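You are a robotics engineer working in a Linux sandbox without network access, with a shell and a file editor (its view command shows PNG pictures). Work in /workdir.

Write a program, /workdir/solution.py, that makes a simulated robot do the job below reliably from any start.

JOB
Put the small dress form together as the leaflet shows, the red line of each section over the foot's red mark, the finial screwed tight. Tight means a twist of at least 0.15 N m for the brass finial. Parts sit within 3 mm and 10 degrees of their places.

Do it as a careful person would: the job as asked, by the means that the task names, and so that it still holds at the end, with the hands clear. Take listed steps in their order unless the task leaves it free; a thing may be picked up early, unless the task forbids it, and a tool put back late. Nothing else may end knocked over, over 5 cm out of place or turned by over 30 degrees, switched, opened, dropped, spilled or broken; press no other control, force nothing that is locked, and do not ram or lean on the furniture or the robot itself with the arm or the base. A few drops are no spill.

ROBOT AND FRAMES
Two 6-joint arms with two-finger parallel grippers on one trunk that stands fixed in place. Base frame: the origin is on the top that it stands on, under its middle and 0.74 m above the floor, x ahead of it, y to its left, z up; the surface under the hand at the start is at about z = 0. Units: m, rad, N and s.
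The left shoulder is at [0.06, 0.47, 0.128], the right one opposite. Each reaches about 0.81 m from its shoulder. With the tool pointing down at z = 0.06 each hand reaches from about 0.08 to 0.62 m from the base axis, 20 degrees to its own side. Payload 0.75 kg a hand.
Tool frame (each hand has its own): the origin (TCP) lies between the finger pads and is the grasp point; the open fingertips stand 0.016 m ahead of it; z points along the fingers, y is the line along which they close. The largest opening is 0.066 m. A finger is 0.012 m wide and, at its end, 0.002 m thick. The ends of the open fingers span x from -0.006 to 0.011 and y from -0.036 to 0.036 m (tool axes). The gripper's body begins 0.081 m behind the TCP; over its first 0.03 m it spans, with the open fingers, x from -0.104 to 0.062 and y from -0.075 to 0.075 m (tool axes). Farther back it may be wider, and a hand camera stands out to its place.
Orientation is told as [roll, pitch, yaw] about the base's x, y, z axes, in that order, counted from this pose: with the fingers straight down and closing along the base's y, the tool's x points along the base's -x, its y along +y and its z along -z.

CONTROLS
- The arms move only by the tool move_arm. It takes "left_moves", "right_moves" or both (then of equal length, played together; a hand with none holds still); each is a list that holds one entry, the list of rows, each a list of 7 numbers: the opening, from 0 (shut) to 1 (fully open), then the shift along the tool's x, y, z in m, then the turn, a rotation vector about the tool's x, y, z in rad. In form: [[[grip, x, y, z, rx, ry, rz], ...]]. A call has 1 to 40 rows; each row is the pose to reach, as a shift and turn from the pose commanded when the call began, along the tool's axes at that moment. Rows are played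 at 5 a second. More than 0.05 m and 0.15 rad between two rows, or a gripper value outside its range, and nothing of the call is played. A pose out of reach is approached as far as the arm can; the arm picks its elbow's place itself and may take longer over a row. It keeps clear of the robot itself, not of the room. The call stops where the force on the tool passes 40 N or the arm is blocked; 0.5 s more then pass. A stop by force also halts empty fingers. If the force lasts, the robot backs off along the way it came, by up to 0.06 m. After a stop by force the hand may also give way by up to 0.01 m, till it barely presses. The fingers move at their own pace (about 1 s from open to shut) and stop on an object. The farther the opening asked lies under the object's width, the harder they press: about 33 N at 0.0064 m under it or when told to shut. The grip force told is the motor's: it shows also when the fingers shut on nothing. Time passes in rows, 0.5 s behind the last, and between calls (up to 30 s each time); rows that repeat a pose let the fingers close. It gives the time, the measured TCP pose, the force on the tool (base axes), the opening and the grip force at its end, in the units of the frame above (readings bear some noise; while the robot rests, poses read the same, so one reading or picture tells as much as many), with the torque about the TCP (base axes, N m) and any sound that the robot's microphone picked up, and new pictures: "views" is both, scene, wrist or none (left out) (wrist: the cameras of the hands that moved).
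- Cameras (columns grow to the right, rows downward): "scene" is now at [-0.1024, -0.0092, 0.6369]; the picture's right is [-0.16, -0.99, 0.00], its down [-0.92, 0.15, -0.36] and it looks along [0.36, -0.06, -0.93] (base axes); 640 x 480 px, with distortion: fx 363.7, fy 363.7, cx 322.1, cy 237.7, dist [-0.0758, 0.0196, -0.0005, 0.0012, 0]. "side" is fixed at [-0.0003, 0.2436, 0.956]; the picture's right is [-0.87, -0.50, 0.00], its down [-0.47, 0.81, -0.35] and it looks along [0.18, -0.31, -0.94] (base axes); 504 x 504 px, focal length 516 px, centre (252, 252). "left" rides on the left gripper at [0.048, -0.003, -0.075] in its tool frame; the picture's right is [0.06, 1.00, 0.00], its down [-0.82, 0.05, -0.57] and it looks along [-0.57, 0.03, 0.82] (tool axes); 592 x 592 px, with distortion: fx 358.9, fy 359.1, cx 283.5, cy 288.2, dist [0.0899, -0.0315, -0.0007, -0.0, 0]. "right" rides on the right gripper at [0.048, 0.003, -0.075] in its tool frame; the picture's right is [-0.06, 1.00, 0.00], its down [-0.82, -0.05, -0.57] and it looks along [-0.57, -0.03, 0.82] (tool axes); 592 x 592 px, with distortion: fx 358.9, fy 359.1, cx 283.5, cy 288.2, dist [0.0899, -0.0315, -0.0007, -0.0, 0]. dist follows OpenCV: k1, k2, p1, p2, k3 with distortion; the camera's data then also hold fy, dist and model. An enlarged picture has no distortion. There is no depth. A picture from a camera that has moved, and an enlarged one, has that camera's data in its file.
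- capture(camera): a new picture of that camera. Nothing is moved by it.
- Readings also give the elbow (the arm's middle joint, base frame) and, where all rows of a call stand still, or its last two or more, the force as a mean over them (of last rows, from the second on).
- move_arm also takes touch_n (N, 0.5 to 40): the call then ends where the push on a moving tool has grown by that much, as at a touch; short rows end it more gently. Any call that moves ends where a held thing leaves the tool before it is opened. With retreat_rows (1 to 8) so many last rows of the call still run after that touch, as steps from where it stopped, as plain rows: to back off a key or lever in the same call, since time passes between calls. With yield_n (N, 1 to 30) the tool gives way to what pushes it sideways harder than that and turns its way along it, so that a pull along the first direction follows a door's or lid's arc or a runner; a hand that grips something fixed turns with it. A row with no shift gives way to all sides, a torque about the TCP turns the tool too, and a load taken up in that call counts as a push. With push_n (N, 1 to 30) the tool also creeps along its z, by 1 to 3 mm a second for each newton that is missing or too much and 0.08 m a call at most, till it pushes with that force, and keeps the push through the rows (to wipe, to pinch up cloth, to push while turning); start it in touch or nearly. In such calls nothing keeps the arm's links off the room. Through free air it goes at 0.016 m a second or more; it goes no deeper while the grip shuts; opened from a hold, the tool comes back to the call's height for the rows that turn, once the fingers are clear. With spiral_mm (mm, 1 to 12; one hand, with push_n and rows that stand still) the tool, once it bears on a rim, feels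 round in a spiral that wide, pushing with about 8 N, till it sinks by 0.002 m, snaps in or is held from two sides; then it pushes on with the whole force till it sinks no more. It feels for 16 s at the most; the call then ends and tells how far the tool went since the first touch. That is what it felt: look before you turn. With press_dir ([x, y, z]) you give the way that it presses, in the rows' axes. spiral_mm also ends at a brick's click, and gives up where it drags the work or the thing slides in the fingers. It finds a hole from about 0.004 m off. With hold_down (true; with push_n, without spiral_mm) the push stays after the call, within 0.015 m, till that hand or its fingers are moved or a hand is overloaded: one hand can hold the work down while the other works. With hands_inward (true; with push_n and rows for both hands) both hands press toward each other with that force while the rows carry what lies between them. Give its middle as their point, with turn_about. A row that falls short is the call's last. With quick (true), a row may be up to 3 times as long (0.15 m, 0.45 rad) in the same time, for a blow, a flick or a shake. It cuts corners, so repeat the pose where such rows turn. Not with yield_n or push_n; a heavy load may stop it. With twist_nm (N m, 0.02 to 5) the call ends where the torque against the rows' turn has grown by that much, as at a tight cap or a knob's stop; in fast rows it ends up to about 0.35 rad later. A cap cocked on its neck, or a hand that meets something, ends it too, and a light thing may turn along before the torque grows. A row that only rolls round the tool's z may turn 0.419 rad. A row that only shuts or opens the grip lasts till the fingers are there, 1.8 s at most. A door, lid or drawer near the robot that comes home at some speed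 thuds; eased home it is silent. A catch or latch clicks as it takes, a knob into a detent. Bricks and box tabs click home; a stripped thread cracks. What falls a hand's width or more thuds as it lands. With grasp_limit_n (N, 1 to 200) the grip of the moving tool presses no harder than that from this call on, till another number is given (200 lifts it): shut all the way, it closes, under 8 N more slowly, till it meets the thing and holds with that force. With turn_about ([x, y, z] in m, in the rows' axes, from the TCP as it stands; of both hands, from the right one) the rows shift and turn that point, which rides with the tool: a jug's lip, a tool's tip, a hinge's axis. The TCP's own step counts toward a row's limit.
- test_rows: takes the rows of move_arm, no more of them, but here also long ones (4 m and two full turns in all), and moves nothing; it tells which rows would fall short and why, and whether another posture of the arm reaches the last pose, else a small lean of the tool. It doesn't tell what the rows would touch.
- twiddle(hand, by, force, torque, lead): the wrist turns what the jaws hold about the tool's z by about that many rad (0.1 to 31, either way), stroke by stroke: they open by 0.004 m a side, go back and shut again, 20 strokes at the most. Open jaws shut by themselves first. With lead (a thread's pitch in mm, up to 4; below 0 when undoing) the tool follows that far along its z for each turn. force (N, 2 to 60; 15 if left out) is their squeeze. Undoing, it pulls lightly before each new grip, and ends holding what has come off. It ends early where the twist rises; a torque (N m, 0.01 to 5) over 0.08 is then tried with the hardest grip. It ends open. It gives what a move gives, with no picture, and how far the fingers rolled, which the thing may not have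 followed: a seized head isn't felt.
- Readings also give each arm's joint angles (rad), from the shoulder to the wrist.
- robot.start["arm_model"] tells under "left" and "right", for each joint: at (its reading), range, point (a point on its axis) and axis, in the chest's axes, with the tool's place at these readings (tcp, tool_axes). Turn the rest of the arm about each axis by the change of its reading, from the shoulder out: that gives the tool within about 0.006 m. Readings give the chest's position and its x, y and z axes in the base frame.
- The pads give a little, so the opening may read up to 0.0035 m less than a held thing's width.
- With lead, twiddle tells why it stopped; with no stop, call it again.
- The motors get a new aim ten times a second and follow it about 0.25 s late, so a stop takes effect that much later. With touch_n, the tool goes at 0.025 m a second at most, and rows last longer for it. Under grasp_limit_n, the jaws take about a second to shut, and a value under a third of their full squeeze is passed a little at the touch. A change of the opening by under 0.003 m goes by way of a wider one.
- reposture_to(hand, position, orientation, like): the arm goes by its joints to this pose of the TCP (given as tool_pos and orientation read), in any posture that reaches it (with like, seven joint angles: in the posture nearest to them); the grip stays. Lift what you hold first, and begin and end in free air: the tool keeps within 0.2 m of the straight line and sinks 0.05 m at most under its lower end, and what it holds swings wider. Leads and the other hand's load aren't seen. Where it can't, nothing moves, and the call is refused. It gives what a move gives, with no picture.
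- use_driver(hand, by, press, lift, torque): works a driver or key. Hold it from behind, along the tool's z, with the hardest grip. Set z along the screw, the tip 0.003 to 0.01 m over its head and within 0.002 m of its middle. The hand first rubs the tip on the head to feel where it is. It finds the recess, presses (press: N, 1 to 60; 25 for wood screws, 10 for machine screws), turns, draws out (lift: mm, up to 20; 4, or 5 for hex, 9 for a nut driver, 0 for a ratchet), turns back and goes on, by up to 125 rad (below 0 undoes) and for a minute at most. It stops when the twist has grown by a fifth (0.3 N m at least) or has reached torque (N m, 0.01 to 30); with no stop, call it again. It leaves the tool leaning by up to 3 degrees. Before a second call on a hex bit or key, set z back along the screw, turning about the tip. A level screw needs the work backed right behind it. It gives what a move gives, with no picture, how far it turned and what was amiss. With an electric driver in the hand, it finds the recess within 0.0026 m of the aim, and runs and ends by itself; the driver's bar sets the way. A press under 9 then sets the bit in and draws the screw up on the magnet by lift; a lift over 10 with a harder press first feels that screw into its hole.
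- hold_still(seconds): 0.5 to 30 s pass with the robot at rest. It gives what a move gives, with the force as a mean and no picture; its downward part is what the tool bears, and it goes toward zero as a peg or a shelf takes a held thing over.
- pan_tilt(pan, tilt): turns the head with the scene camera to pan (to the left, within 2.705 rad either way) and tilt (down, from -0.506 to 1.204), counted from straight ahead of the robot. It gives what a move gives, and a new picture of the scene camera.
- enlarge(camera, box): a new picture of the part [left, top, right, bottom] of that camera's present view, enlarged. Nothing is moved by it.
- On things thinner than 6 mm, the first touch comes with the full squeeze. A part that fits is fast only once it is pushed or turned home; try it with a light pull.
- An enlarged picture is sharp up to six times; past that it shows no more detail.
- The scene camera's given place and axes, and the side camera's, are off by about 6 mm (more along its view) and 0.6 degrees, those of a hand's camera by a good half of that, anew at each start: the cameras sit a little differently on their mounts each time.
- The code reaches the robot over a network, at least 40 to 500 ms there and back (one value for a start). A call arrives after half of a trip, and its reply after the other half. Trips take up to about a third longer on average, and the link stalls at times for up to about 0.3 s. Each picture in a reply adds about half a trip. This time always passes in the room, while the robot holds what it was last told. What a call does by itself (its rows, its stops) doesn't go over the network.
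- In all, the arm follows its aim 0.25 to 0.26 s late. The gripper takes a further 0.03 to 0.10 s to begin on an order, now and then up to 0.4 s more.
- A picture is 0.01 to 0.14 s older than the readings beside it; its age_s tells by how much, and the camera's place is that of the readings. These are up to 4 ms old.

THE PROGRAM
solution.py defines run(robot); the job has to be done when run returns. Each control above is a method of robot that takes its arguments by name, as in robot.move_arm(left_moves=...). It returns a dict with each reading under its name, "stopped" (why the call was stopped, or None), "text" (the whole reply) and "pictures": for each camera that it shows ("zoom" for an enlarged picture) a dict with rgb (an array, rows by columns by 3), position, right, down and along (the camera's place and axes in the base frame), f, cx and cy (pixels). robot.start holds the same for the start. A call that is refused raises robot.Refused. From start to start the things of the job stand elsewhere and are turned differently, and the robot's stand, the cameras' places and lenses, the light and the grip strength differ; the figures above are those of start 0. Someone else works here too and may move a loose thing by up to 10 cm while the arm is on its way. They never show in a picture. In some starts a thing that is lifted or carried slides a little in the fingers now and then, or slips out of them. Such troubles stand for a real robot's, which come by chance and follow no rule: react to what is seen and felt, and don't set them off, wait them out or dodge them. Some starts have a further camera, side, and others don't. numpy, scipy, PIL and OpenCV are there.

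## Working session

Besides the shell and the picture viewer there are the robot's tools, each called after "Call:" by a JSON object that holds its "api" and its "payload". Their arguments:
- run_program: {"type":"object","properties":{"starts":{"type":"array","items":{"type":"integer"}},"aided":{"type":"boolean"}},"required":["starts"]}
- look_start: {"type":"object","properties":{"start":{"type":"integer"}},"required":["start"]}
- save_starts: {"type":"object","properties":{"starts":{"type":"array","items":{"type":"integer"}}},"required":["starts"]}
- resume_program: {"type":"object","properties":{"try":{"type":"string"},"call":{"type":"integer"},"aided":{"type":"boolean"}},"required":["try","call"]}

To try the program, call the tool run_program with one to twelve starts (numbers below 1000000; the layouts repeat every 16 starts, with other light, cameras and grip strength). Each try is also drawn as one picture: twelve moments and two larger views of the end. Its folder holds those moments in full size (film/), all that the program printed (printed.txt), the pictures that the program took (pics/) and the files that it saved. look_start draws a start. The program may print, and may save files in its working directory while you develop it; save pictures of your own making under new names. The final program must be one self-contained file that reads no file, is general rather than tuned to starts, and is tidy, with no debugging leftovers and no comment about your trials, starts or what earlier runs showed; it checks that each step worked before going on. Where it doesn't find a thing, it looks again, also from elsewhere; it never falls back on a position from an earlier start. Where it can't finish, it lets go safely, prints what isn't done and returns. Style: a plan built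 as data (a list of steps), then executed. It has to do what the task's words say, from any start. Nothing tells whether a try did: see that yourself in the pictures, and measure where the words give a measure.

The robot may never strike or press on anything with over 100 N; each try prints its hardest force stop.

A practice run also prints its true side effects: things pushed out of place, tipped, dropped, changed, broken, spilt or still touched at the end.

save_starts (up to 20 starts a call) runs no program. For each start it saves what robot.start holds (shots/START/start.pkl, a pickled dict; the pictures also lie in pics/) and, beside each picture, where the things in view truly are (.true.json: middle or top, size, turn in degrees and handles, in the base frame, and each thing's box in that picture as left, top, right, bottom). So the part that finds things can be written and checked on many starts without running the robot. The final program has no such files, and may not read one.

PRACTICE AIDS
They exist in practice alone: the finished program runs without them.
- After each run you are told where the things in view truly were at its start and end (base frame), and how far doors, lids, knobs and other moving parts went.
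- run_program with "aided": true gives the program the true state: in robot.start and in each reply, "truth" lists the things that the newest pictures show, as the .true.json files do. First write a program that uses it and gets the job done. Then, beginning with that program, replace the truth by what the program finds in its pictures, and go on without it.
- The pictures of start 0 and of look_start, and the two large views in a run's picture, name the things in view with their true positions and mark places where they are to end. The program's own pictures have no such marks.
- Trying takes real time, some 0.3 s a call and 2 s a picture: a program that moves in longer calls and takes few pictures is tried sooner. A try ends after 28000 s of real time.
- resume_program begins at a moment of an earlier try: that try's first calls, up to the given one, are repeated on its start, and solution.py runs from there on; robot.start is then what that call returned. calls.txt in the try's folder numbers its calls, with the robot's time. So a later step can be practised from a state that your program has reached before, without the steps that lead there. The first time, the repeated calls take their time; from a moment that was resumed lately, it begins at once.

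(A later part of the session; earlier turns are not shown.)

```bash
cd /workdir && cat src/a_head.py src/b_shapes.py src/bb_belief.py src/c_things.py
```

```text
"""Assembles the small dress form as its leaflet shows."""
import itertools
from dataclasses import dataclass
from functools import cached_property

import cv2
import numpy as np
from scipy.interpolate import PchipInterpolator
from scipy.sparse.csgraph import dijkstra
from scipy.spatial import cKDTree
from scipy.spatial.transform import Rotation

MM = 0.001
DEG = np.pi / 180
UP = np.array([0.0, 0.0, 1.0])


# ---------------------------------------------------------------- geometry

def turn(vector):
    return cv2.Rodrigues(np.asarray(vector, float))[0]


def turn_of(R):
    return Rotation.from_matrix(R).as_rotvec()


def about_x(angle):
    c, s = np.cos(angle), np.sin(angle)
    return np.array([[1, 0, 0], [0, c, -s], [0, s, c]])


def about_y(angle):
    c, s = np.cos(angle), np.sin(angle)
    return np.array([[c, 0, s], [0, 1, 0], [-s, 0, c]])


def about_z(angle):
    c, s = np.cos(angle), np.sin(angle)
    return np.array([[c, -s, 0], [s, c, 0], [0, 0, 1]])


def pose(R=None, p=(0, 0, 0)):
    T = np.eye(4)
    if R is not None:
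        T[:3, :3] = R
    T[:3, 3] = p
    return T


def inverse(T):
    return pose(T[:3, :3].T, -T[:3, :3].T @ T[:3, 3])


def apply(T, points):
    return np.asarray(points) @ T[:3, :3].T + T[:3, 3]


def shifted(T, shift):
    return pose(T[:3, :3], T[:3, 3] + shift)


def nudged(T, twist):
    """T after a shift and a turn about its own origin, both in base axes."""
    return pose(turn(twist[3:]) @ T[:3, :3], T[:3, 3] + twist[:3])


def twist_between(A, B):
    return np.r_[B[:3, 3] - A[:3, 3], turn_of(B[:3, :3] @ A[:3, :3].T)]


def norm(v):
    return np.linalg.norm(v, axis=-1)


def unit(v):
    v = np.asarray(v, float)
    return v / np.maximum(norm(v), 1e-12)[..., None]


def wrap(angle, period=2 * np.pi):
    return (angle + period / 2) % period - period / 2


def heading(v):
    return np.arctan2(v[1], v[0])


def level(angle):
    return np.array([np.cos(angle), np.sin(angle), 0.0])


def angle_between(a, b):
    return np.arccos(np.clip(unit(a) @ unit(b), -1, 1))


def swing(a, b):
    """The smallest rotation that takes direction a to direction b."""
    return turn(unit(np.cross(a, b)) * angle_between(a, b))


def lever(reach):
    """Carries a twist about one point over to a point that lies so far from it."""
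    L = np.eye(6)
    L[:3, 3:] = np.cross(reach, np.eye(3))
    return L


def scatter(T, shift, tilt, about):
    """The covariance of T's twist, if it may shift along and turn about the axes of another pose."""
    G = lever(T[:3, 3] - about[:3, 3]) @ np.kron(np.eye(2), about[:3, :3])
    return G * np.r_[np.broadcast_to(shift, 3), np.broadcast_to(tilt, 3)] ** 2 @ G.T


# ---------------------------------------------------------------- shapes

def thinned(points, spacing):
    points = points.reshape(-1, 3)
    return points[np.unique(np.round(points / spacing), axis=0, return_index=True)[1]]


class Lathe:
    """A round or oval solid. Rings in mm: z, half width, then half depths to the front (-y) and the back."""

    def __init__(self, rings, sharp=(), power=2.0):
        rings = np.array([(list(r) + [r[1]] * 2)[:4] for r in rings], float) * MM
        breaks = sorted({0, len(rings) - 1, *sharp})
        self.power, self.skins, profile = power, [], []
        angles = np.linspace(0, 2 * np.pi, 96, endpoint=False)
        for first, last in zip(breaks, breaks[1:]):
            part = rings[first:last + 1]
            along = np.r_[0, np.cumsum(norm(np.diff(part[:, :2], axis=0)))]
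            dense = PchipInterpolator(along, part)(np.linspace(0, along[-1], int(along[-1] / MM) + 3))
            points = self.surface(dense, angles)
            around = np.roll(points, -1, 1) - np.roll(points, 1, 1)
            self.skins.append((points, unit(np.cross(around, np.gradient(points, axis=0))), unit(around)))
            profile.append(dense)
        self.profile = np.vstack(profile)
        below = [np.tile(-UP, (len(angles), 1))] + [skin[1][-1] for skin in self.skins]
        above = [skin[1][0] for skin in self.skins] + [np.tile(UP, (len(angles), 1))]
        rims = [(skin[0][0], skin[2][0]) for skin in self.skins] + [(self.skins[-1][0][-1], self.skins[-1][2][-1])]
        self.edges = np.vstack([np.stack([*rim, a, b], 1) for rim, a, b in zip(rims, below, above)])
        wide = self.profile.max(0)
        self.box = np.array([[-wide[1], -wide[2], rings[0, 0]], [wide[1], wide[3], rings[-1, 0]]])

    def surface(self, rings, angles):
        c, s = np.cos(angles), np.sin(angles)
        scale = (abs(c) ** self.power + abs(s) ** self.power) ** (-1 / self.power)
        x, y = rings[:, 1:2] * c * scale, np.where(s < 0, rings[:, 2:3], rings[:, 3:4]) * s * scale
        return np.stack([x, y, rings[:, :1] + 0 * x], -1)

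    def depth(self, X):
        """About how deep points lie inside; negative outside."""
        x, y, z = np.moveaxis(X, -1, 0)
        wide, front, back = (np.interp(z, self.profile[:, 0], self.profile[:, k]) for k in (1, 2, 3))
        deep = np.where(y < 0, front, back)
        radius = (abs(x / wide) ** self.power + abs(y / deep) ** self.power) ** (1 / self.power)
        return np.minimum((1 - radius) * deep, np.minimum(z - self.box[0, 2], self.box[1, 2] - z))

    def outline(self, eye):
        """Points where the smooth sides turn away from the eye, and the outline's direction there."""
        found = []
        for points, normals, _ in self.skins:
            facing = np.sum(normals * (eye - points), -1)
            for axis in (0, 1):
                beside = np.roll(facing, -1, axis)
                cross = facing * beside < 0
                if axis == 0:
                    cross[-1] = False
                t = (facing[cross] / (facing[cross] - beside[cross]))[:, None]
                X, N = (a[cross] * (1 - t) + np.roll(a, -1, axis)[cross] * t for a in (points, normals))
                found.append(np.stack([X, unit(np.cross(N, eye - X)), N, N], 1))
        return np.vstack(found)

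    def cloud(self, spacing):
        """Points on the convex hull."""
        z, sizes = self.profile[:, 0], self.profile[:, 1:]
        heights = np.linspace(z[0], z[-1], int(np.ptp(z) / MM) + 2)
        t = (heights[:, None, None] - z[:, None]) / (z - z[:, None] + 1e-12)
        chords = sizes[:, None] + t[..., None] * (sizes - sizes[:, None])
        hull = np.c_[heights, np.where((abs(t - 0.5) < 0.501)[..., None], chords, 0).max((1, 2))]
        ends = [hull[k] * [1, s, s, s] for k in (0, -1) for s in np.arange(0, 1, MM / hull[k, 1])]
        return thinned(self.surface(np.vstack([hull, ends]), np.arange(0, 2 * np.pi, 0.02)), spacing)


class Prism:
    """A solid of rectangular rings in mm: z and a half width, or z, x0, x1, y0, y1."""

    def __init__(self, rings, hollow=False):
        self.rings = np.array([r if len(r) == 5 else (r[0], -r[1], r[1], -r[1], r[1]) for r in rings], float) * MM
        corners = np.array([[(x0, y0, z), (x1, y0, z), (x1, y1, z), (x0, y1, z)] for z, x0, x1, y0, y1 in self.rings])
        around = np.roll(corners, -1, 1) - corners
        sides = unit(np.cross(around[:-1], np.diff(corners, axis=0))) * (-1 if hollow else 1)
        faces = np.concatenate([np.tile(-UP, (1, 4, 1)), sides, np.tile(UP, (1, 4, 1))])
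        lines = [(corners[i, k], around[i, k], faces[i, k], faces[i + 1, k])
                 for i in range(len(corners)) for k in range(4)]
        if not hollow:
            lines += [(corners[i, k], corners[i + 1, k] - corners[i, k], sides[i, k - 1], sides[i, k])
                      for i in range(len(sides)) for k in range(4)]
        self.edges = np.array([(start + run * (j + 0.5) / n, unit(run), a, b) for start, run, a, b in lines
                               for n in [int(np.clip(norm(run) / MM, 1, 150))] for j in range(n)])
        self.corners, self.box = corners, np.array([corners.min((0, 1)), corners.max((0, 1))])

    def side_depth(self, X):
        x, y, z = np.moveaxis(X, -1, 0)
        x0, x1, y0, y1 = (np.interp(z, self.rings[:, 0], self.rings[:, k]) for k in (1, 2, 3, 4))
        return np.minimum(np.minimum(x - x0, x1 - x), np.minimum(y - y0, y1 - y))

    def depth(self, X):
        return np.minimum(self.side_depth(X), np.minimum(X[..., 2] - self.box[0, 2], self.box[1, 2] - X[..., 2]))

    def outline(self, eye):
        return np.zeros((0, 4, 3))

    def cloud(self, spacing):
        """Points on the faces."""
        c = self.corners
        sides = [(c[i, k - 1], c[i, k], c[i + 1, k], c[i + 1, k - 1]) for i in range(len(c) - 1) for k in range(4)]
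        points = []
        for a, b, d, e in [c[0], c[-1], *sides]:
            u = np.linspace(0, 1, int(max(norm(b - a), norm(d - e)) / spacing) + 2)[:, None, None]
            v = np.linspace(0, 1, int(norm(e - a) / spacing) + 2)[:, None]
            points.append(((a + u * (b - a)) * (1 - v) + (e + u * (d - e)) * v).reshape(-1, 3))
        return thinned(np.vstack(points), spacing / 2)


class Shape:
    """Solids with perhaps a square hole along z and a red line down the front of the first solid."""

    def __init__(self, solids, hole=None, red=0.0, spacing=2.5 * MM):
        self.solids, self.hole, self.red = solids, hole, np.zeros((0, 4, 3))
        edges = [s.edges for s in solids] + ([hole.edges] if hole else [])
        if red:
            angles = -np.pi / 2 + np.array([-red, 0, red])
            band = solids[0].surface(solids[0].profile, angles)
            run = unit(np.gradient(band, axis=0))
            normal = unit(np.cross([1, 0, 0], run[:, 1]))
            left, self.red, right = (np.stack([band[:, k], run[:, k], normal, normal], 1) for k in range(3))
            edges += [left, right]
        self.edges = np.vstack(edges)
        self.box = np.array([np.min([s.box[0] for s in solids], 0), np.max([s.box[1] for s in solids], 0)])
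        self.middle = self.box.mean(0)
        self.corners = np.array(list(itertools.product(*self.box.T)))
        self.height = self.box[1, 2]
        self.cloud = np.vstack([s.cloud(spacing) for s in solids])

    def facing(self, eye):
        """The edges and outlines that face the eye: rows of point, direction and the normals of both faces."""
        toward = unit(eye - self.edges[:, 0])
        front = np.sum(self.edges[:, 2:] * toward[:, None], -1).max(1) > 0.05
        return np.vstack([self.edges[front]] + [s.outline(eye) for s in self.solids])

    def hides(self, X, eye, margin):
        """Which of the points lie behind this shape, grown by the margin, as seen from the eye."""
        hidden = np.zeros(len(X), bool)
        ray = eye - X + 1e-9
        steps = np.linspace(0.1, 1, 18) ** 2
        for solid in self.solids:
            ends = (solid.box + [[-margin], [margin]] - X[:, None]) / ray[:, None]
            near, far = np.maximum(ends.min(1).max(1), 0), np.minimum(ends.max(1).min(1), 1)
            rows = np.flatnonzero((far > near) & ~hidden)
            if len(rows):
                P = X[rows, None] + ray[rows, None] * (near[rows, None] + (far - near)[rows, None] * steps)[..., None]
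                depth = solid.depth(P)
                if self.hole and margin < 0:
                    depth = np.minimum(depth, -self.hole.side_depth(P))
                hidden[rows] = depth.max(1) > -margin
        return hidden


# ---------------------------------------------------------------- what is believed of all poses

class Frame:
    """A pose that rides on its parent's. Its unknowns are a twist in its own axes."""
    size = 6

    def __init__(self, local, parent=None):
        self.local, self.parent = local, parent

    @property
    def T(self):
        return self.local if self.parent is None else self.parent.T @ self.local

    def slopes(self):
        return np.kron(np.eye(2), self.T[:3, :3])

    def nudge(self, step):
        self.local = self.local @ pose(turn(step[3:]), step[:3])


class Belief:
    """A Kalman filter over the errors of the arms and cameras and the poses of the things."""

    def __init__(self):
        self.slots, self.P = {}, np.zeros((0, 0))

    def add(self, frame, spreads=0.0):
        self.slots[frame] = slice(len(self.P), len(self.P) + frame.size)
        self.P = np.pad(self.P, (0, frame.size))
        self.fade(frame, 0, spreads)
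        return frame

    def slopes(self, frame, seen_from=None):
        """How the frame's twist, or its twist relative to another frame, changes with the unknowns."""
        J, origin = np.zeros((6, len(self.P))), frame.T[:3, 3]
        for link, sign in ((frame, 1), (seen_from, -1)):
            while link:
                J[:, self.slots[link]] += sign * lever(origin - link.T[:3, 3]) @ link.slopes()
                link = link.parent
        return J

    def covariance(self, frame, seen_from=None):
        J = self.slopes(frame, seen_from)
        return J @ self.P @ J.T

    def doubt(self, frame, seen_from, point):
        """The largest spread, in m, of a point of the frame relative to the other frame."""
        L = lever(frame.T[:3, :3] @ point)[:3]
        return np.sqrt(np.linalg.eigvalsh(L @ self.covariance(frame, seen_from) @ L.T)[-1])

    def loosen(self, frame, shift, tilt, about):
        own = frame.slopes()
        self.P[self.slots[frame], self.slots[frame]] += own.T @ scatter(frame.T, shift, tilt, about) @ own

    def fade(self, frame, kept, spreads=0.0):
        """Lets what is known of the frame give way to fresh errors of these spreads."""
        slot = self.slots[frame]
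        self.P[slot] *= kept
        self.P[:, slot] *= kept
        self.P[slot, slot] += np.eye(frame.size) * np.square(spreads) * (1 - kept ** 2)

    def put(self, frame, T, parent=None):
        """Forgets what was known of the frame, and sets its pose."""
        self.fade(frame, 0)
        frame.parent, frame.local = parent, T if parent is None else inverse(parent.T) @ T

    def attach(self, frame, parent):
        """Lets the frame ride on another parent from now on."""
        F, T = np.eye(len(self.P)), frame.T
        F[self.slots[frame]] = frame.slopes().T @ self.slopes(frame, parent)
        self.P = F @ self.P @ F.T
        frame.parent, frame.local = parent, T if parent is None else inverse(parent.T) @ T

    def fuse(self, frame, seen_from, T, weight, pull=0.0):
        """Takes in that the frame lies at T, or a pull away, were the other frame right. The weight may be singular."""
        relative = T if seen_from is None else inverse(seen_from.T) @ T
        moved = np.zeros(len(self.P))
        for _ in range(3):
            J = self.slopes(frame, seen_from)
            gain = self.P @ J.T @ np.linalg.inv(np.eye(6) + weight @ J @ self.P @ J.T)
            miss = twist_between(frame.T, relative if seen_from is None else seen_from.T @ relative)
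            step = gain @ (weight @ (miss + J @ moved) + pull) - moved
            for link, slot in self.slots.items():
                link.nudge(step[slot])
            moved += step
        self.P = self.P - gain @ weight @ J @ self.P
        self.P = (self.P + self.P.T) / 2

    def pin(self, frame, seen_from, T, shift, tilt, about):
        """Takes in that the frame lies at T, to within these spreads along and about the axes of another pose."""
        G = np.linalg.inv(lever(frame.T[:3, 3] - about[:3, 3]) @ np.kron(np.eye(2), about[:3, :3]))
        self.fuse(frame, seen_from, T, G.T / np.r_[np.broadcast_to(shift, 3), np.broadcast_to(tilt, 3)] ** 2 @ G)


# ---------------------------------------------------------------- the things on the table
# Each has z up its axis from its underside, and its front (the red line) toward -y.

def bored(rings, sharp=(), power=2.0, red=0.0, floor=None):
    top = rings[-1][0]
    mouth = [(0, 7.9), (1.5, 6.4)] if floor is None else [(floor, 6.4)]
    return Shape([Lathe(rings, sharp, power)], Prism([*mouth, (top - 1.5, 6.4), (top, 7.9)], hollow=True), red)


SHAPES = {
    "foot": bored([(0, 57.7), (7.8, 58), (12, 55.1), (15.7, 38.1), (21.6, 21.8), (25.9, 17.9), (40, 18)],
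                  sharp=(1, 2, 5), red=0.1, floor=12),
    "pole": Shape([Prism([(0, 4.5), (3, 6), (258.2, 6), (261.8, 3.1)]), Lathe([(30, 17), (34, 17)]),
                   Lathe([(261.8, 2.9), (272.3, 2.9)])]),
    "column": bored([(0, 16), (3.8, 16), (7, 12.5), (12, 14.2), (18, 14.8), (24, 14.3), (29, 12.2), (32, 16), (36, 16)],
                    sharp=(1, 2, 6, 7)),
    "hip": bored([(0, 43.1, 26.7, 28.1), (9.9, 43.2, 26.5, 28.8), (19.8, 43.2, 26.5, 29), (29.7, 42, 26.2, 25.4),
                  (39.5, 39.4, 25.5, 23.3), (50, 35.1, 24.1, 23.6)], power=2.34, red=0.09),
    "waist": bored([(0, 35.1, 24.1, 23.5), (8.9, 31.6, 22.7, 19.8), (18.8, 29.6, 21.9, 19.9), (29.7, 31, 22.6, 20.7),
                    (42, 34.1, 24.9, 22.1)], power=2.34, red=0.09),
    "bust": bored([(0, 34.1, 24.9, 22), (9.9, 36, 29.1, 22.6), (21.8, 37.4, 32, 23.4), (33.6, 39, 30.3, 23.6),
                   (44.5, 41.5, 25.3, 22.7), (52.4, 45.1, 21, 19.7), (57.4, 44.4, 18.5, 18.2), (62.3, 39.5, 16.5, 16.7),
                   (66.3, 31.6, 15.3, 15.6), (71, 16.9, 14, 14.6)], power=2.34, red=0.09),
    "neck": bored([(0, 13.5), (10, 12.6), (20, 13.6)]),
    "plate": bored([(0, 15), (0.8, 15.9), (8, 16), (9, 15)], sharp=(1, 2)),
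    "finial": Shape([Lathe([(0, 9.7), (3, 10), (5.3, 8.1), (9, 11.4), (13, 13.4), (17, 13.1), (20, 13.2), (23, 10.3),
                            (26, 6), (30.4, 2.3)], sharp=(1, 2))]),
    "section board": Shape([Prism([(0.3, -95, 95, -135, 135), (7.8, -95, 95, -135, 135)])], spacing=4 * MM),
    "pole board": Shape([Prism([(0.3, -85, 85, -145, 145), (7.8, -85, 85, -145, 145)])], spacing=4 * MM),
    "leaflet": Shape([Prism([(0, -210, 210, -95, -94), (265, -210, 210, 52, 53)])], spacing=8 * MM),
}
RESTS = Shape([Prism([(z + end, -20, 20, -20, -6) for end in (-6, 6)]) for z in (78.5, 214.5)])  # in the pole's frame

# Brightness, redness and yellowness as logarithms relative to the table's: lowest and highest.
COLOURS = {
    "black": ((-2.0, -0.14, -0.13), (-0.35, 0.04, 0.05)),
    "wood": ((-0.4, 0.12, 0.18), (0.5, 0.25, 0.34)),
    "canvas": ((-0.55, -0.01, 0.065), (0.45, 0.09, 0.17)),
    "dark wood": ((-1.2, 0.14, 0.06), (-0.3, 0.45, 0.33)),
    "brass": ((-1.0, 0.13, 0.38), (0.4, 0.4, 1.5)),
    "red": ((-1.2, 0.5, -0.2), (0.3, 2.0, 0.3)),
    "paper": ((0.25, -0.06, -0.14), (1.2, 0.06, 0.06)),
    "steel": ((-0.7, -0.08, -0.1), (0.8, 0.05, 0.04)),
}


@dataclass
class Looks:
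    """The colour that marks a thing and all that it shows, the tilts it can rest in and its turns to try (degrees)."""
    mark: str
    colours: tuple
    tilts: tuple
    turns: range


BOARD = Looks("wood", ("wood", "canvas"), (0,), range(0, 180, 2))
SECTION = Looks("canvas", ("canvas", "wood", "red", "black"), (0, 90, -90, 180), range(0, 360, 18))
TURNED_WOOD = Looks("dark wood", ("dark wood", "black"), (0, 90), range(0, 180, 18))
LOOKS = {
    "foot": Looks("black", ("black", "red"), (0,), range(0, 360, 10)),
    "pole": Looks("brass", ("steel", "brass"), (90,), range(0, 360, 2)),
    "bust": SECTION, "hip": SECTION, "waist": SECTION, "plate": TURNED_WOOD, "column": TURNED_WOOD,
    "finial": Looks("brass", ("brass",), (0, 76, 139), range(0, 360, 24)),
    "neck": Looks("canvas", ("canvas", "wood", "black"), (0, 90), range(0, 180, 18)),
    "section board": BOARD, "pole board": BOARD,
    "leaflet": Looks("paper", ("paper",), (0,), range(-150, -30, 3)),
}
FLAT = ("foot", "section board", "pole board", "leaflet")
TABLE = np.array([[-0.07, -0.55], [0.66, 0.55]])


class Thing(Frame):
    def __init__(self, name):
        super().__init__(np.eye(4))
        self.name, self.shape, self.looks = name, SHAPES[name], LOOKS[name]
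        self.found, self.front, self.failed = False, 0.0, []

    @property
    def middle(self):
        return apply(self.T, self.shape.middle)
```

```bash
cd /workdir && cat src/e_fit.py src/f_find.py src/g_arm.py
```

```text
# ---------------------------------------------------------------- fitting shapes to pictures

def told_pose(picture):
    u, _, vt = np.linalg.svd(np.array([picture["right"], picture["down"], picture["along"]]).T)
    return pose(u @ vt, picture["position"])


def undistorted(picture):
    rgb = np.ascontiguousarray(picture["rgb"])
    if "dist" not in picture:
        return rgb
    lens, pinhole = (np.array([[picture["f"], 0, picture["cx"] - 0.5], [0, picture[fy], picture["cy"] - 0.5], [0, 0, 1]])
                     for fy in ("fy", "f"))
    maps = cv2.initUndistortRectifyMap(lens, np.array(picture["dist"]), None, pinhole, rgb.shape[1::-1], cv2.CV_32FC1)
    return cv2.remap(rgb, *maps, cv2.INTER_CUBIC, borderMode=cv2.BORDER_REPLICATE)


def stitched(tiles):
    """One picture from enlarged ones of a camera that stood still."""
    f = tiles[0]["f"]
    ends = np.array([(np.array([[0, 0], t["rgb"].shape[1::-1]]) - [t["cx"], t["cy"]]) * f / t["f"] for t in tiles])
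    centre, size = -ends[:, 0].min(0) - 8, (np.ptp(ends, axis=(0, 1)) - 16).astype(int)
    rgb = np.zeros((size[1], size[0], 3), np.uint8)
    for border in (cv2.BORDER_REPLICATE, cv2.BORDER_TRANSPARENT):
        for tile in tiles:
            scale = f / tile["f"]
            warp = np.c_[np.eye(2) * scale, centre - 0.5 - scale * (np.array([tile["cx"], tile["cy"]]) - 0.5)]
            cv2.warpAffine(np.ascontiguousarray(tile["rgb"]), warp, tuple(size.tolist()), rgb, cv2.INTER_LINEAR, border)
    return dict(tiles[0], rgb=rgb, cx=centre[0], cy=centre[1])


@dataclass
class Sighting:
    """A pose fitted to a picture, the edges' weight and pull on it, and the share of the points that lie on edges."""
    T: np.ndarray
    weight: np.ndarray
    pull: np.ndarray
    share: float
    count: int


class View:
    """A picture and the frame of the camera that took it."""

    def __init__(self, picture, camera):
        self.camera, self.f, self.rgb = camera, picture["f"], undistorted(picture)
        self.centre = np.array([picture["cx"], picture["cy"]]) - 0.5
        self.size = np.array(self.rgb.shape[1::-1])
        r, g, b = np.moveaxis(np.log(cv2.GaussianBlur(self.rgb.astype(np.float32), (0, 0), 0.7) + 25), -1, 0)
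        self.tones = np.dstack([(r + g + b) / 3, (r - g) * 1.5, (g - b) * 1.2])
        self.grain = 1.5 * np.median(norm(np.diff(self.tones[::4], axis=1))) + 0.002
        self.maps = {}

    @property
    def eye(self):
        return self.camera.T[:3, 3]

    def scale(self, X):
        """Pixels to the metre at this point."""
        return self.f / max(apply(inverse(self.camera.T), X)[2], 0.02)

    def project(self, X):
        Y = apply(inverse(self.camera.T), X)
        return self.f * Y[..., :2] / np.maximum(Y[..., 2:], 1e-3) + self.centre

    def ray(self, pixel):
        flat = (np.asarray(pixel) - self.centre) / self.f
        return unit(np.concatenate([flat, np.ones_like(flat[..., :1])], -1) @ self.camera.T[:3, :3].T)

    def at_height(self, pixel, z):
        ray = self.ray(pixel)
        return self.eye + ray * (z - self.eye[2]) / ray[..., 2:]

    def inside(self, pixels, border=3):
        return np.all((pixels > border) & (pixels < self.size - 1 - border), -1)

    def sample(self, image, pixels):
        at = pixels.astype(np.float32).reshape(len(pixels), -1, 2)
        values = cv2.remap(image, at, None, cv2.INTER_LINEAR, borderMode=cv2.BORDER_REPLICATE)
        return values.reshape(pixels.shape[:-1] + image.shape[2:])

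    @cached_property
    def shades(self):
        r, g, b = np.moveaxis(np.log(cv2.GaussianBlur(self.rgb.astype(np.float32), (0, 0), 1) + 8), -1, 0)
        shades = np.dstack([(r + g + b) / 3, r - g, g - b])
        some = shades[::6, ::6].reshape(-1, 3)
        grey = (norm(some[:, 1:] - [0, 0.05]) < 0.14) & (some[:, 0] > 4.3)
        return shades - (np.median(some[grey], 0) if grey.sum() > 100 else np.float32([4.8, 0, 0.05]))

    def colour(self, pixels, *names):
        """How far, from 0 to 1, the picture shows one of these colours there."""
        shades = self.sample(self.shades, pixels)
        within = [np.minimum(shades - COLOURS[name][0], COLOURS[name][1] - shades) / [0.15, 0.04, 0.04] for name in names]
        return np.clip(0.7 + np.min(within, -1), 0, 1).max(0) * self.inside(pixels, 0)

    def trace(self, shape, T, hiders=(), spacing=5):
        """Points and directions, in the shape's frame, of its edges that this picture should show."""
        rows = shape.facing(apply(inverse(T), self.eye))
        X = apply(T, rows[:, 0])
        pixels = self.project(X)
        along = self.project(X + rows[:, 1] @ T[:3, :3].T * MM) - pixels
        shown = np.flatnonzero(self.inside(pixels) & (norm(along) * norm(X - self.eye) > 0.15 * self.f * MM))
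        shown = shown[in_sight(X[shown], self.eye, [(shape, T, -0.12 * MM), *hiders])]
        cells = (pixels[shown] // spacing) @ [3, 30000] + np.arctan2(*along[shown].T) % np.pi // (np.pi / 3)
        return rows[shown[np.unique(cells, return_index=True)[1]], :2]

    def lay(self, T, trace):
        """The traced points in the base frame and in the picture, and their normals in the picture."""
        X = apply(T, trace[:, 0])
        pixels = self.project(X)
        along = unit(self.project(X + trace[:, 1] @ T[:3, :3].T * 1e-4) - pixels)
        return X, pixels, along[:, ::-1] * [1, -1]

    def edges_across(self, pixels, normals, reach):
        """The offsets and the clearness of the edges that cross each normal."""
        steps = np.arange(-reach - 2, reach + 3)
        aside = normals[:, ::-1] * [1, -1]
        places = pixels[:, None] + normals[:, None] * steps[:, None]
        strips = np.array([self.sample(self.tones, places + k * aside[:, None]) for k in (-2, 0, 2)])
        across = norm(np.gradient(strips.mean(0), axis=1))
        lengthwise = norm(strips[2] - strips[0]) / 4
        before, here, after = across[:, :-2], across[:, 1:-1], across[:, 2:]
        peak = (here > before) & (here >= after) & (here > 2 * lengthwise[:, 1:-1]) & self.inside(places[:, 1:-1], 1)
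        offsets = steps[1:-1] + 0.5 * (before - after) / np.minimum(before - 2 * here + after, -1e-9)
        strength = np.maximum(here - self.grain, 0)
        return np.where(peak, offsets, 0), peak * strength / (strength + 2.5 * self.grain)

    def line_maps(self, cell):
        """For eight directions, how clearly an edge of it passes through or beside each cell of the picture."""
        if cell not in self.maps:
            gx, gy = (cv2.Sobel(self.tones, cv2.CV_32F, *k, scale=1 / 8) for k in ((1, 0), (0, 1)))
            double = np.sum(gx * gx - gy * gy, -1) + 2j * np.sum(gx * gy, -1)
            strength = np.maximum(np.sqrt(abs(double)) - 1.5 * self.grain, 0)
            strength, angle = strength / (strength + 3 * self.grain), np.angle(double)
            square = np.ones((cell, cell), np.uint8)
            maps = [cv2.dilate((strength * np.clip(3 * np.cos(angle - k * np.pi / 4) - 1.8, 0, 1)).astype(np.float32),
                               square)[cell // 2::cell, cell // 2::cell] for k in range(8)]
            self.maps[cell] = [np.pad(cv2.GaussianBlur(m, (0, 0), 0.6), 60) for m in maps]
        return self.maps[cell]

    def colour_map(self, cell, names):
        if (cell, names) not in self.maps:
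            pixels = np.dstack(np.meshgrid(*(np.arange(cell // 2, size, cell) for size in self.size)))
            self.maps[cell, names] = np.pad(self.colour(pixels, *names).astype(np.float32), 60)
        return self.maps[cell, names]

    def slide(self, T, trace, reach, coarseness=0.9 * MM, patches=()):
        """The pose, shifted across the view by up to the reach, that lays the most points on edges, and its score.

        Patches of pixels, colours and a weight add to the score where they come to lie on those colours.
        """
        X, pixels, normals = self.lay(T, trace[::len(trace) // 200 + 1])
        middle = X.mean(0)
        cell = int(np.clip(round(self.scale(middle) * coarseness), 2, 6))
        n = int(np.clip(reach * self.scale(middle) / cell, 1, 59))

        def gathered(maps, pixels):
            spots = (np.clip(pixels + 0.5, 0, self.size - 1) // cell).astype(int) + 60
            return sum(m[y - n:y + n + 1, x - n:x + n + 1] for m, (x, y) in zip(maps, spots)) / len(spots)

        kinds = np.round(np.arctan2(normals[:, 1], normals[:, 0]) * 8 / np.pi).astype(int) % 8
        score = gathered([self.line_maps(cell)[k] for k in kinds], pixels)
        for patch, names, weight in patches:
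            score += weight * gathered(itertools.repeat(self.colour_map(cell, names)), patch)
        gy, gx = np.mgrid[-n:n + 1, -n:n + 1]
        best = np.argmax(score * (1 - 0.1 * (gx ** 2 + gy ** 2) / n ** 2))
        ray = self.ray(self.project(middle) + cell * np.array([gx.flat[best], gy.flat[best]]))
        return shifted(T, self.eye + ray * norm(middle - self.eye) - middle), score.flat[best]

    def edge_terms(self, T, trace, spread):
        """The weight of the twist that would bring the traced points onto their likeliest edges, and its pull."""
        X, pixels, normals = self.lay(T, trace)
        offsets, clearness = self.edges_across(pixels, normals, int(2.5 * spread) + 1)
        likely = clearness * np.exp(-0.5 * (offsets / spread) ** 2)
        misses, trust = offsets[np.arange(len(X)), likely.argmax(1)], likely.max(1) ** 2 / (likely.sum(1) + 0.05)
        R = self.camera.T[:3, :3]
        Y = (X - self.eye) @ R
        slope = np.c_[normals, -np.sum(normals * Y[:, :2], 1) / Y[:, 2]] * self.f / Y[:, 2:] @ R.T
        J = np.c_[slope, np.cross(X - T[:3, 3], slope)]
        noise = 0.4 + 0.15 * spread ** 2 + (0.15 * MM * self.f / Y[:, 2]) ** 2
        weighted = J.T * trust / noise * min(1, 60 / len(X))
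        return weighted @ J, weighted @ misses

    def fit(self, shape, T, prior, covariance, hiders=(), spreads=(8, 5, 3, 2, 1.3, 1.3)):
        """Moves the shape from T till its edges lie on the picture's, held toward a prior pose."""
        for round_, spread in enumerate(spreads):
            if round_ % 2 == 0:
                trace = self.trace(shape, T, hiders)
            if len(trace) < 8:
                return Sighting(T, np.zeros((6, 6)), np.zeros(6), 0.0, 0)
            for _ in range(2):
                weight, pull = self.edge_terms(T, trace, spread)
                step = np.linalg.solve(np.eye(6) + covariance @ weight, covariance @ pull + twist_between(T, prior))
                T, pull = nudged(T, step), pull - weight @ step
        X, pixels, normals = self.lay(T, trace)
        offsets, clearness = self.edges_across(pixels, normals, 3)
        near = abs(offsets) < 0.8 + 0.2 * MM * self.scale(X.mean(0))
        return Sighting(T, weight, pull, float(np.minimum(2 * clearness * near, 1).max(1).mean()), len(trace))


def in_sight(X, eye, hiders):
    """Which points none of the hiders (shape, pose, margin) hides from the eye."""
    clear = np.ones(len(X), bool)
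    for shape, T, margin in hiders:
        local = inverse(T)
        clear[clear] = ~shape.hides(apply(local, X[clear]), apply(local, eye), margin)
    return clear


# ---------------------------------------------------------------- finding things

HALF_TURN = pose(about_z(np.pi))


def red_vote(view, shape, T, hiders):
    """Millimetres of the red line that show where they should, less those that don't."""
    X = apply(T, shape.red[:, 0])
    facing = np.sum(shape.red[:, 2] @ T[:3, :3].T * unit(view.eye - X), 1) > 0.25
    X = X[facing & view.inside(view.project(X))]
    X = X[in_sight(X, view.eye, [(shape, T, -0.3 * MM), *hiders])]
    if not len(X):
        return 0.0
    across = X[:, None] + np.outer([-3, -1.5, 0, 1.5, 3], T[:3, 0]) * MM
    return np.sum(2 * view.colour(view.project(across), "red").max(1) - 1)


def mark_of(thing, tilt):
    """What gives the thing away at this tilt: a colour or the hole, its place on the thing and its radius."""
    if thing.looks.mark == "canvas" and tilt in (0, 180):
        return "hole", UP * thing.shape.height * (tilt == 0), 6 * MM
    box = thing.shape.solids[1].box if thing.name == "pole" else thing.shape.box
    return thing.looks.mark, box.mean(0), np.sort(box[1] - box[0])[1] / 2


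def seeds(view, mark, radius, height, hiders, count=5):
    """Places at this height where the mark gathers at about its size."""
    step = max(2 * MM, radius / 20)
    grid = np.stack(np.meshgrid(*(np.arange(a, b, step) for a, b in TABLE.T), [height]), -1)[:, :, 0]
    pixels = view.project(grid)

    def blur(values, size):
        return cv2.GaussianBlur(values.astype(np.float32), (0, 0), size / step)

    if mark == "hole":
        light, wood = blur(view.sample(view.shades, pixels)[..., 0], MM), blur(view.colour(pixels, "wood"), MM)
        ring = [np.round(level(a)[:2] * 11 * MM / step).astype(int) for a in np.arange(12) * np.pi / 6]
        light_around, wood_around = (np.array([np.roll(m, k, (0, 1)) for k in ring]) for m in (light, wood))
        gathered = (light_around.mean(0) - 0.5 * light_around.std(0) - blur(light, 3 * MM) - 0.15) * wood_around.mean(0)
    else:
        marked = view.colour(pixels, mark)
        gathered = blur(marked, 0.55 * radius) - 2 * blur(marked, 2 * radius)
    peaks = (gathered == cv2.dilate(gathered, np.ones([int(2 * radius / step) | 1] * 2, np.uint8))) & (gathered > 0.03)
    places = grid[peaks][np.argsort(-gathered[peaks])]
    return places[in_sight(places + 0.03 * (places - view.eye), view.eye, hiders) | (radius > 0.05)][:count]


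def rest_spreads(thing, T):
    """How far a thing that was just found may be from where it seems, as the arguments of scatter."""
    middle = pose(None, apply(T, thing.shape.middle))
    if thing.name in FLAT:
        return np.array([20, 20, 0.3]) * MM, np.array([0.1, 0.1, 20]) * DEG, middle
    return np.array([20, 20, 5]) * MM, np.array([4 if thing.name == "pole" else 10] * 2 + [30]) * DEG, middle


def patches(view, thing, T):
    """Pixels just inside the thing's outline, which should show its colours, and just outside, which shouldn't."""
    shape = thing.shape
    cloud = shape.solids[0].corners.reshape(-1, 3) if thing.name == "pole" else shape.cloud[::len(shape.cloud) // 500 + 1]
    hull = cv2.convexHull(view.project(apply(T, cloud)).astype(np.float32))[:, 0]
    loop = np.vstack([hull, hull[:1]])
    run = np.r_[0, np.cumsum(norm(np.diff(loop, axis=0)))]
    rim = np.stack([np.interp(np.arange(40) * run[-1] / 40, run, loop[:, k]) for k in (0, 1)], 1)
    outward = unit(np.roll(rim, -1, 0) - np.roll(rim, 1, 0))[:, ::-1] * [1, -1]
    aside = outward * view.scale(T[:3, 3]) * (3 * MM + 0.02 * np.ptp(shape.box, axis=0)[0])
    return [(rim - aside, thing.looks.colours, 0.5), (rim + aside, (thing.looks.mark,), -0.5)]


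def likeness(view, thing, sighting, hiders):
    """How well edges, colours and the red line agree with the thing in that pose."""
    if sighting.count < 20:
        return 0.0
    within, without = (view.colour(patch[view.inside(patch) | ~view.inside(patch).any()], *names).mean()
                       for patch, names, _ in patches(view, thing, sighting.T))
    return (sighting.share * min(1, (within - without) / 0.6)
            + 0.06 * np.tanh(red_vote(view, thing.shape, sighting.T, hiders) / 15))


def laid_out(view, thing, R, spot, place, reach):
    """The score and the pose of the thing, turned so, where it fits best with its spot about at the place."""
    T, score = pose(R, place - R @ spot), 0.0
    for _ in range(1 + (reach > 40 * MM)):
        trace = view.trace(thing.shape, T, spacing=4)
        if len(trace) > 20:
            T, score = view.slide(T, trace, reach, 2 * MM + reach / 25, patches(view, thing, T))
            T = pose(R, view.at_height(view.project(apply(T, spot)), place[2]) - R @ spot)
    return score, T


def candidates(view, thing, hiders, slack):
    """Likeness and pose of the thing wherever it may be, the best first. Slack is what the camera's error adds."""
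    shape, results = thing.shape, []
    for tilt in thing.looks.tilts:
        mark, spot, radius = mark_of(thing, tilt)
        tipped = about_x(tilt * DEG)
        height = spot @ tipped[2] - (shape.cloud @ tipped[2]).min() + (0 if thing.name in FLAT else 5 * MM)
        for place in seeds(view, mark, radius, height, hiders):
            tried = [laid_out(view, thing, about_z(yaw * DEG) @ tipped, spot, place, 4 * MM + 0.5 * radius)
                     for yaw in thing.looks.turns]
            for score, T in sorted(tried, key=lambda t: -t[0])[:3]:
                if score > 0.4:
                    sighting = view.fit(shape, T, T, scatter(T, *rest_spreads(thing, T)) + slack(T), hiders)
                    odd = 0.04 * (tilt != 0) + 0.5 * (angle_between(sighting.T[:3, 2], UP) - abs(tilt) * DEG) ** 2
                    results.append((likeness(view, thing, sighting, hiders) - odd, sighting.T))
    return sorted(results, key=lambda r: -r[0])


# ---------------------------------------------------------------- the arm's joints and body
# Joint angles are the same for both arms here, and poses count from the shoulder.

UPPER_ARM, ELBOW_BEND, FOREARM, WRIST_TO_TCP = np.hypot(0.3, 0.06), np.arctan2(0.06, 0.3), 0.3, 0.1998
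LOWEST = np.array([-2.6, -1.7, 0.45, -2.9, 0.2, -2.9])
HIGHEST = np.array([2.6, 1.17, 3.05, 2.9, 2.16, 2.9])
OPENING = 0.066
DOWN = np.diag([-1.0, 1.0, -1.0])


def link_poses(q):
    """The poses of the upper arm, the forearm, the wrist and the tool."""
    upper = about_z(q[0]) @ about_y(q[1])
    fore = upper @ about_y(q[2])
    wrist = fore @ about_z(q[3]) @ about_y(q[4])
    elbow = upper @ [0.06, 0, 0.3]
    centre = elbow + fore[:, 2] * FOREARM
    return (pose(upper), pose(fore, elbow), pose(wrist, centre),
            pose(wrist @ about_z(q[5]), centre + wrist[:, 2] * WRIST_TO_TCP))


def tool_pose(q):
    return link_poses(q)[3]


def joints_for(T):
    """The joint angles that reach the pose, or come nearest, with the elbow up and the wrist bent forward."""
    centre = T[:3, 3] - T[:3, 2] * WRIST_TO_TCP
    span = np.clip(norm(centre), 0.05, UPPER_ARM + FOREARM - 1e-9)
    raised = np.arccos((UPPER_ARM ** 2 + span ** 2 - FOREARM ** 2) / (2 * UPPER_ARM * span))
    bent = np.arccos((span ** 2 - UPPER_ARM ** 2 - FOREARM ** 2) / (2 * UPPER_ARM * FOREARM))
    q0, q1, q2 = heading(centre), angle_between(centre, UP) - raised - ELBOW_BEND, bent + ELBOW_BEND
    M = (about_z(q0) @ about_y(q1 + q2)).T @ T[:3, :3]
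    return np.array([q0, q1, q2, heading(M[:, 2]), np.arccos(np.clip(M[2, 2], -1, 1)), np.arctan2(M[2, 1], -M[2, 0])])


def within_range(q):
    return bool(np.all(q > LOWEST) and np.all(q < HIGHEST))


def joint_axes(q):
    """Each joint's axis and a point on it."""
    upper, fore, wrist, _ = link_poses(q)
    return (np.array([UP, upper[:3, 1], upper[:3, 1], fore[:3, 2], wrist[:3, 1], wrist[:3, 2]]),
            np.array([upper[:3, 3]] * 2 + [fore[:3, 3]] + [wrist[:3, 3]] * 3))


def gravity_torques(q):
    upper, fore, wrist, tool = link_poses(q)
    masses = [(0.8, 1, apply(upper, [0.04, 0, 0.195])), (0.32, 2, apply(fore, [0, 0, 0.105])),
              (0.41, 3, apply(fore, [0, 0, 0.24])), (0.12, 4, apply(wrist, [0, 0, 0.045])),
              (0.65, 5, apply(tool, [-0.018, 0, -0.095]))]
    axes, points = joint_axes(q)
    return sum(-9.81 * kg * np.sum(np.cross(UP, axes) * (at - points), 1) * (np.arange(6) <= last)
               for kg, last, at in masses)


class Linkage(Frame):
    """The tool as seen from the shoulder. Its unknowns are each joint's zero error and its give under load."""
    size = 12

    def __init__(self, shoulder):
        super().__init__(np.eye(4), shoulder)
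        self.errors, self.read, self.q = np.zeros(12), np.zeros(6), np.zeros(6)

    def error(self, q):
        return self.errors[:6] + self.errors[6:] * gravity_torques(q)

    def nudge(self, step):
        self.errors = self.errors + step
        self.q = self.read + self.error(self.read)
        self.local = tool_pose(self.q)

    def slopes(self):
        axes, points = joint_axes(self.q)
        J = np.kron(np.eye(2), self.parent.T[:3, :3]) @ np.c_[np.cross(axes, self.local[:3, 3] - points), axes].T
        return np.c_[J, J * gravity_torques(self.read)]


def block(x, y, z):
    return Prism([(end, *x, *y) for end in z])


def pointing(azimuth, tilt):
    """The tool's axes when it leans from straight down toward the azimuth, its camera underneath."""
    return about_z(azimuth) @ about_y(-tilt) @ DOWN


# The link that each piece rides on, its shape, and how far it keeps off things when it has to come close.
BODY = [
    (0, Shape([block((-25, 25), (-50, 50), (90, 300)), block((0, 85), (-50, 50), (275, 325))], spacing=30 * MM), 15 * MM),
    (1, Shape([block((-25, 25), (-42, 42), (-20, 90)), block((-22, 22), (-28, 28), (90, 320))], spacing=22 * MM), 12 * MM),
    (2, Shape([block((-45, 22), (-30, 30), (-15, 70))], spacing=18 * MM), 10 * MM),
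    (3, Shape([block((-22, 22), (-75, 75), (-100, -81)), block((-45, 25), (-25, 25), (-135, -100)),
               block((-108, -45), (-25, 25), (-143, -103)), block((22, 62), (-18, 18), (-105, -78))],
              spacing=8 * MM), 6 * MM),
]
FINGERS = {side: Shape([Prism([(z, x0, x1, *sorted((0, side * thick))) for z, x0, x1, thick in
                               [(-81, -28, 30, 30), (-50, -28, 30, 24), (16, -6, 9, 2.5)]])], spacing=5 * MM)
           for side in (-1, 1)}
PEDESTAL = Shape([Lathe([(-128, 104), (-108, 104), (-50, 74)], sharp=(1,)), Lathe([(-50, 74), (-42, 74), (25, 48)], sharp=(1,))],
                 spacing=4 * MM)  # from the shoulder
MAST = Shape([Lathe([(0, 54), (12, 54)]), block((-35, 35), (-35, 35), (0, 50)),
              Prism([(40, -35, 15, -22, 22), (600, -175, -125, -22, 22)])], spacing=6 * MM)
```

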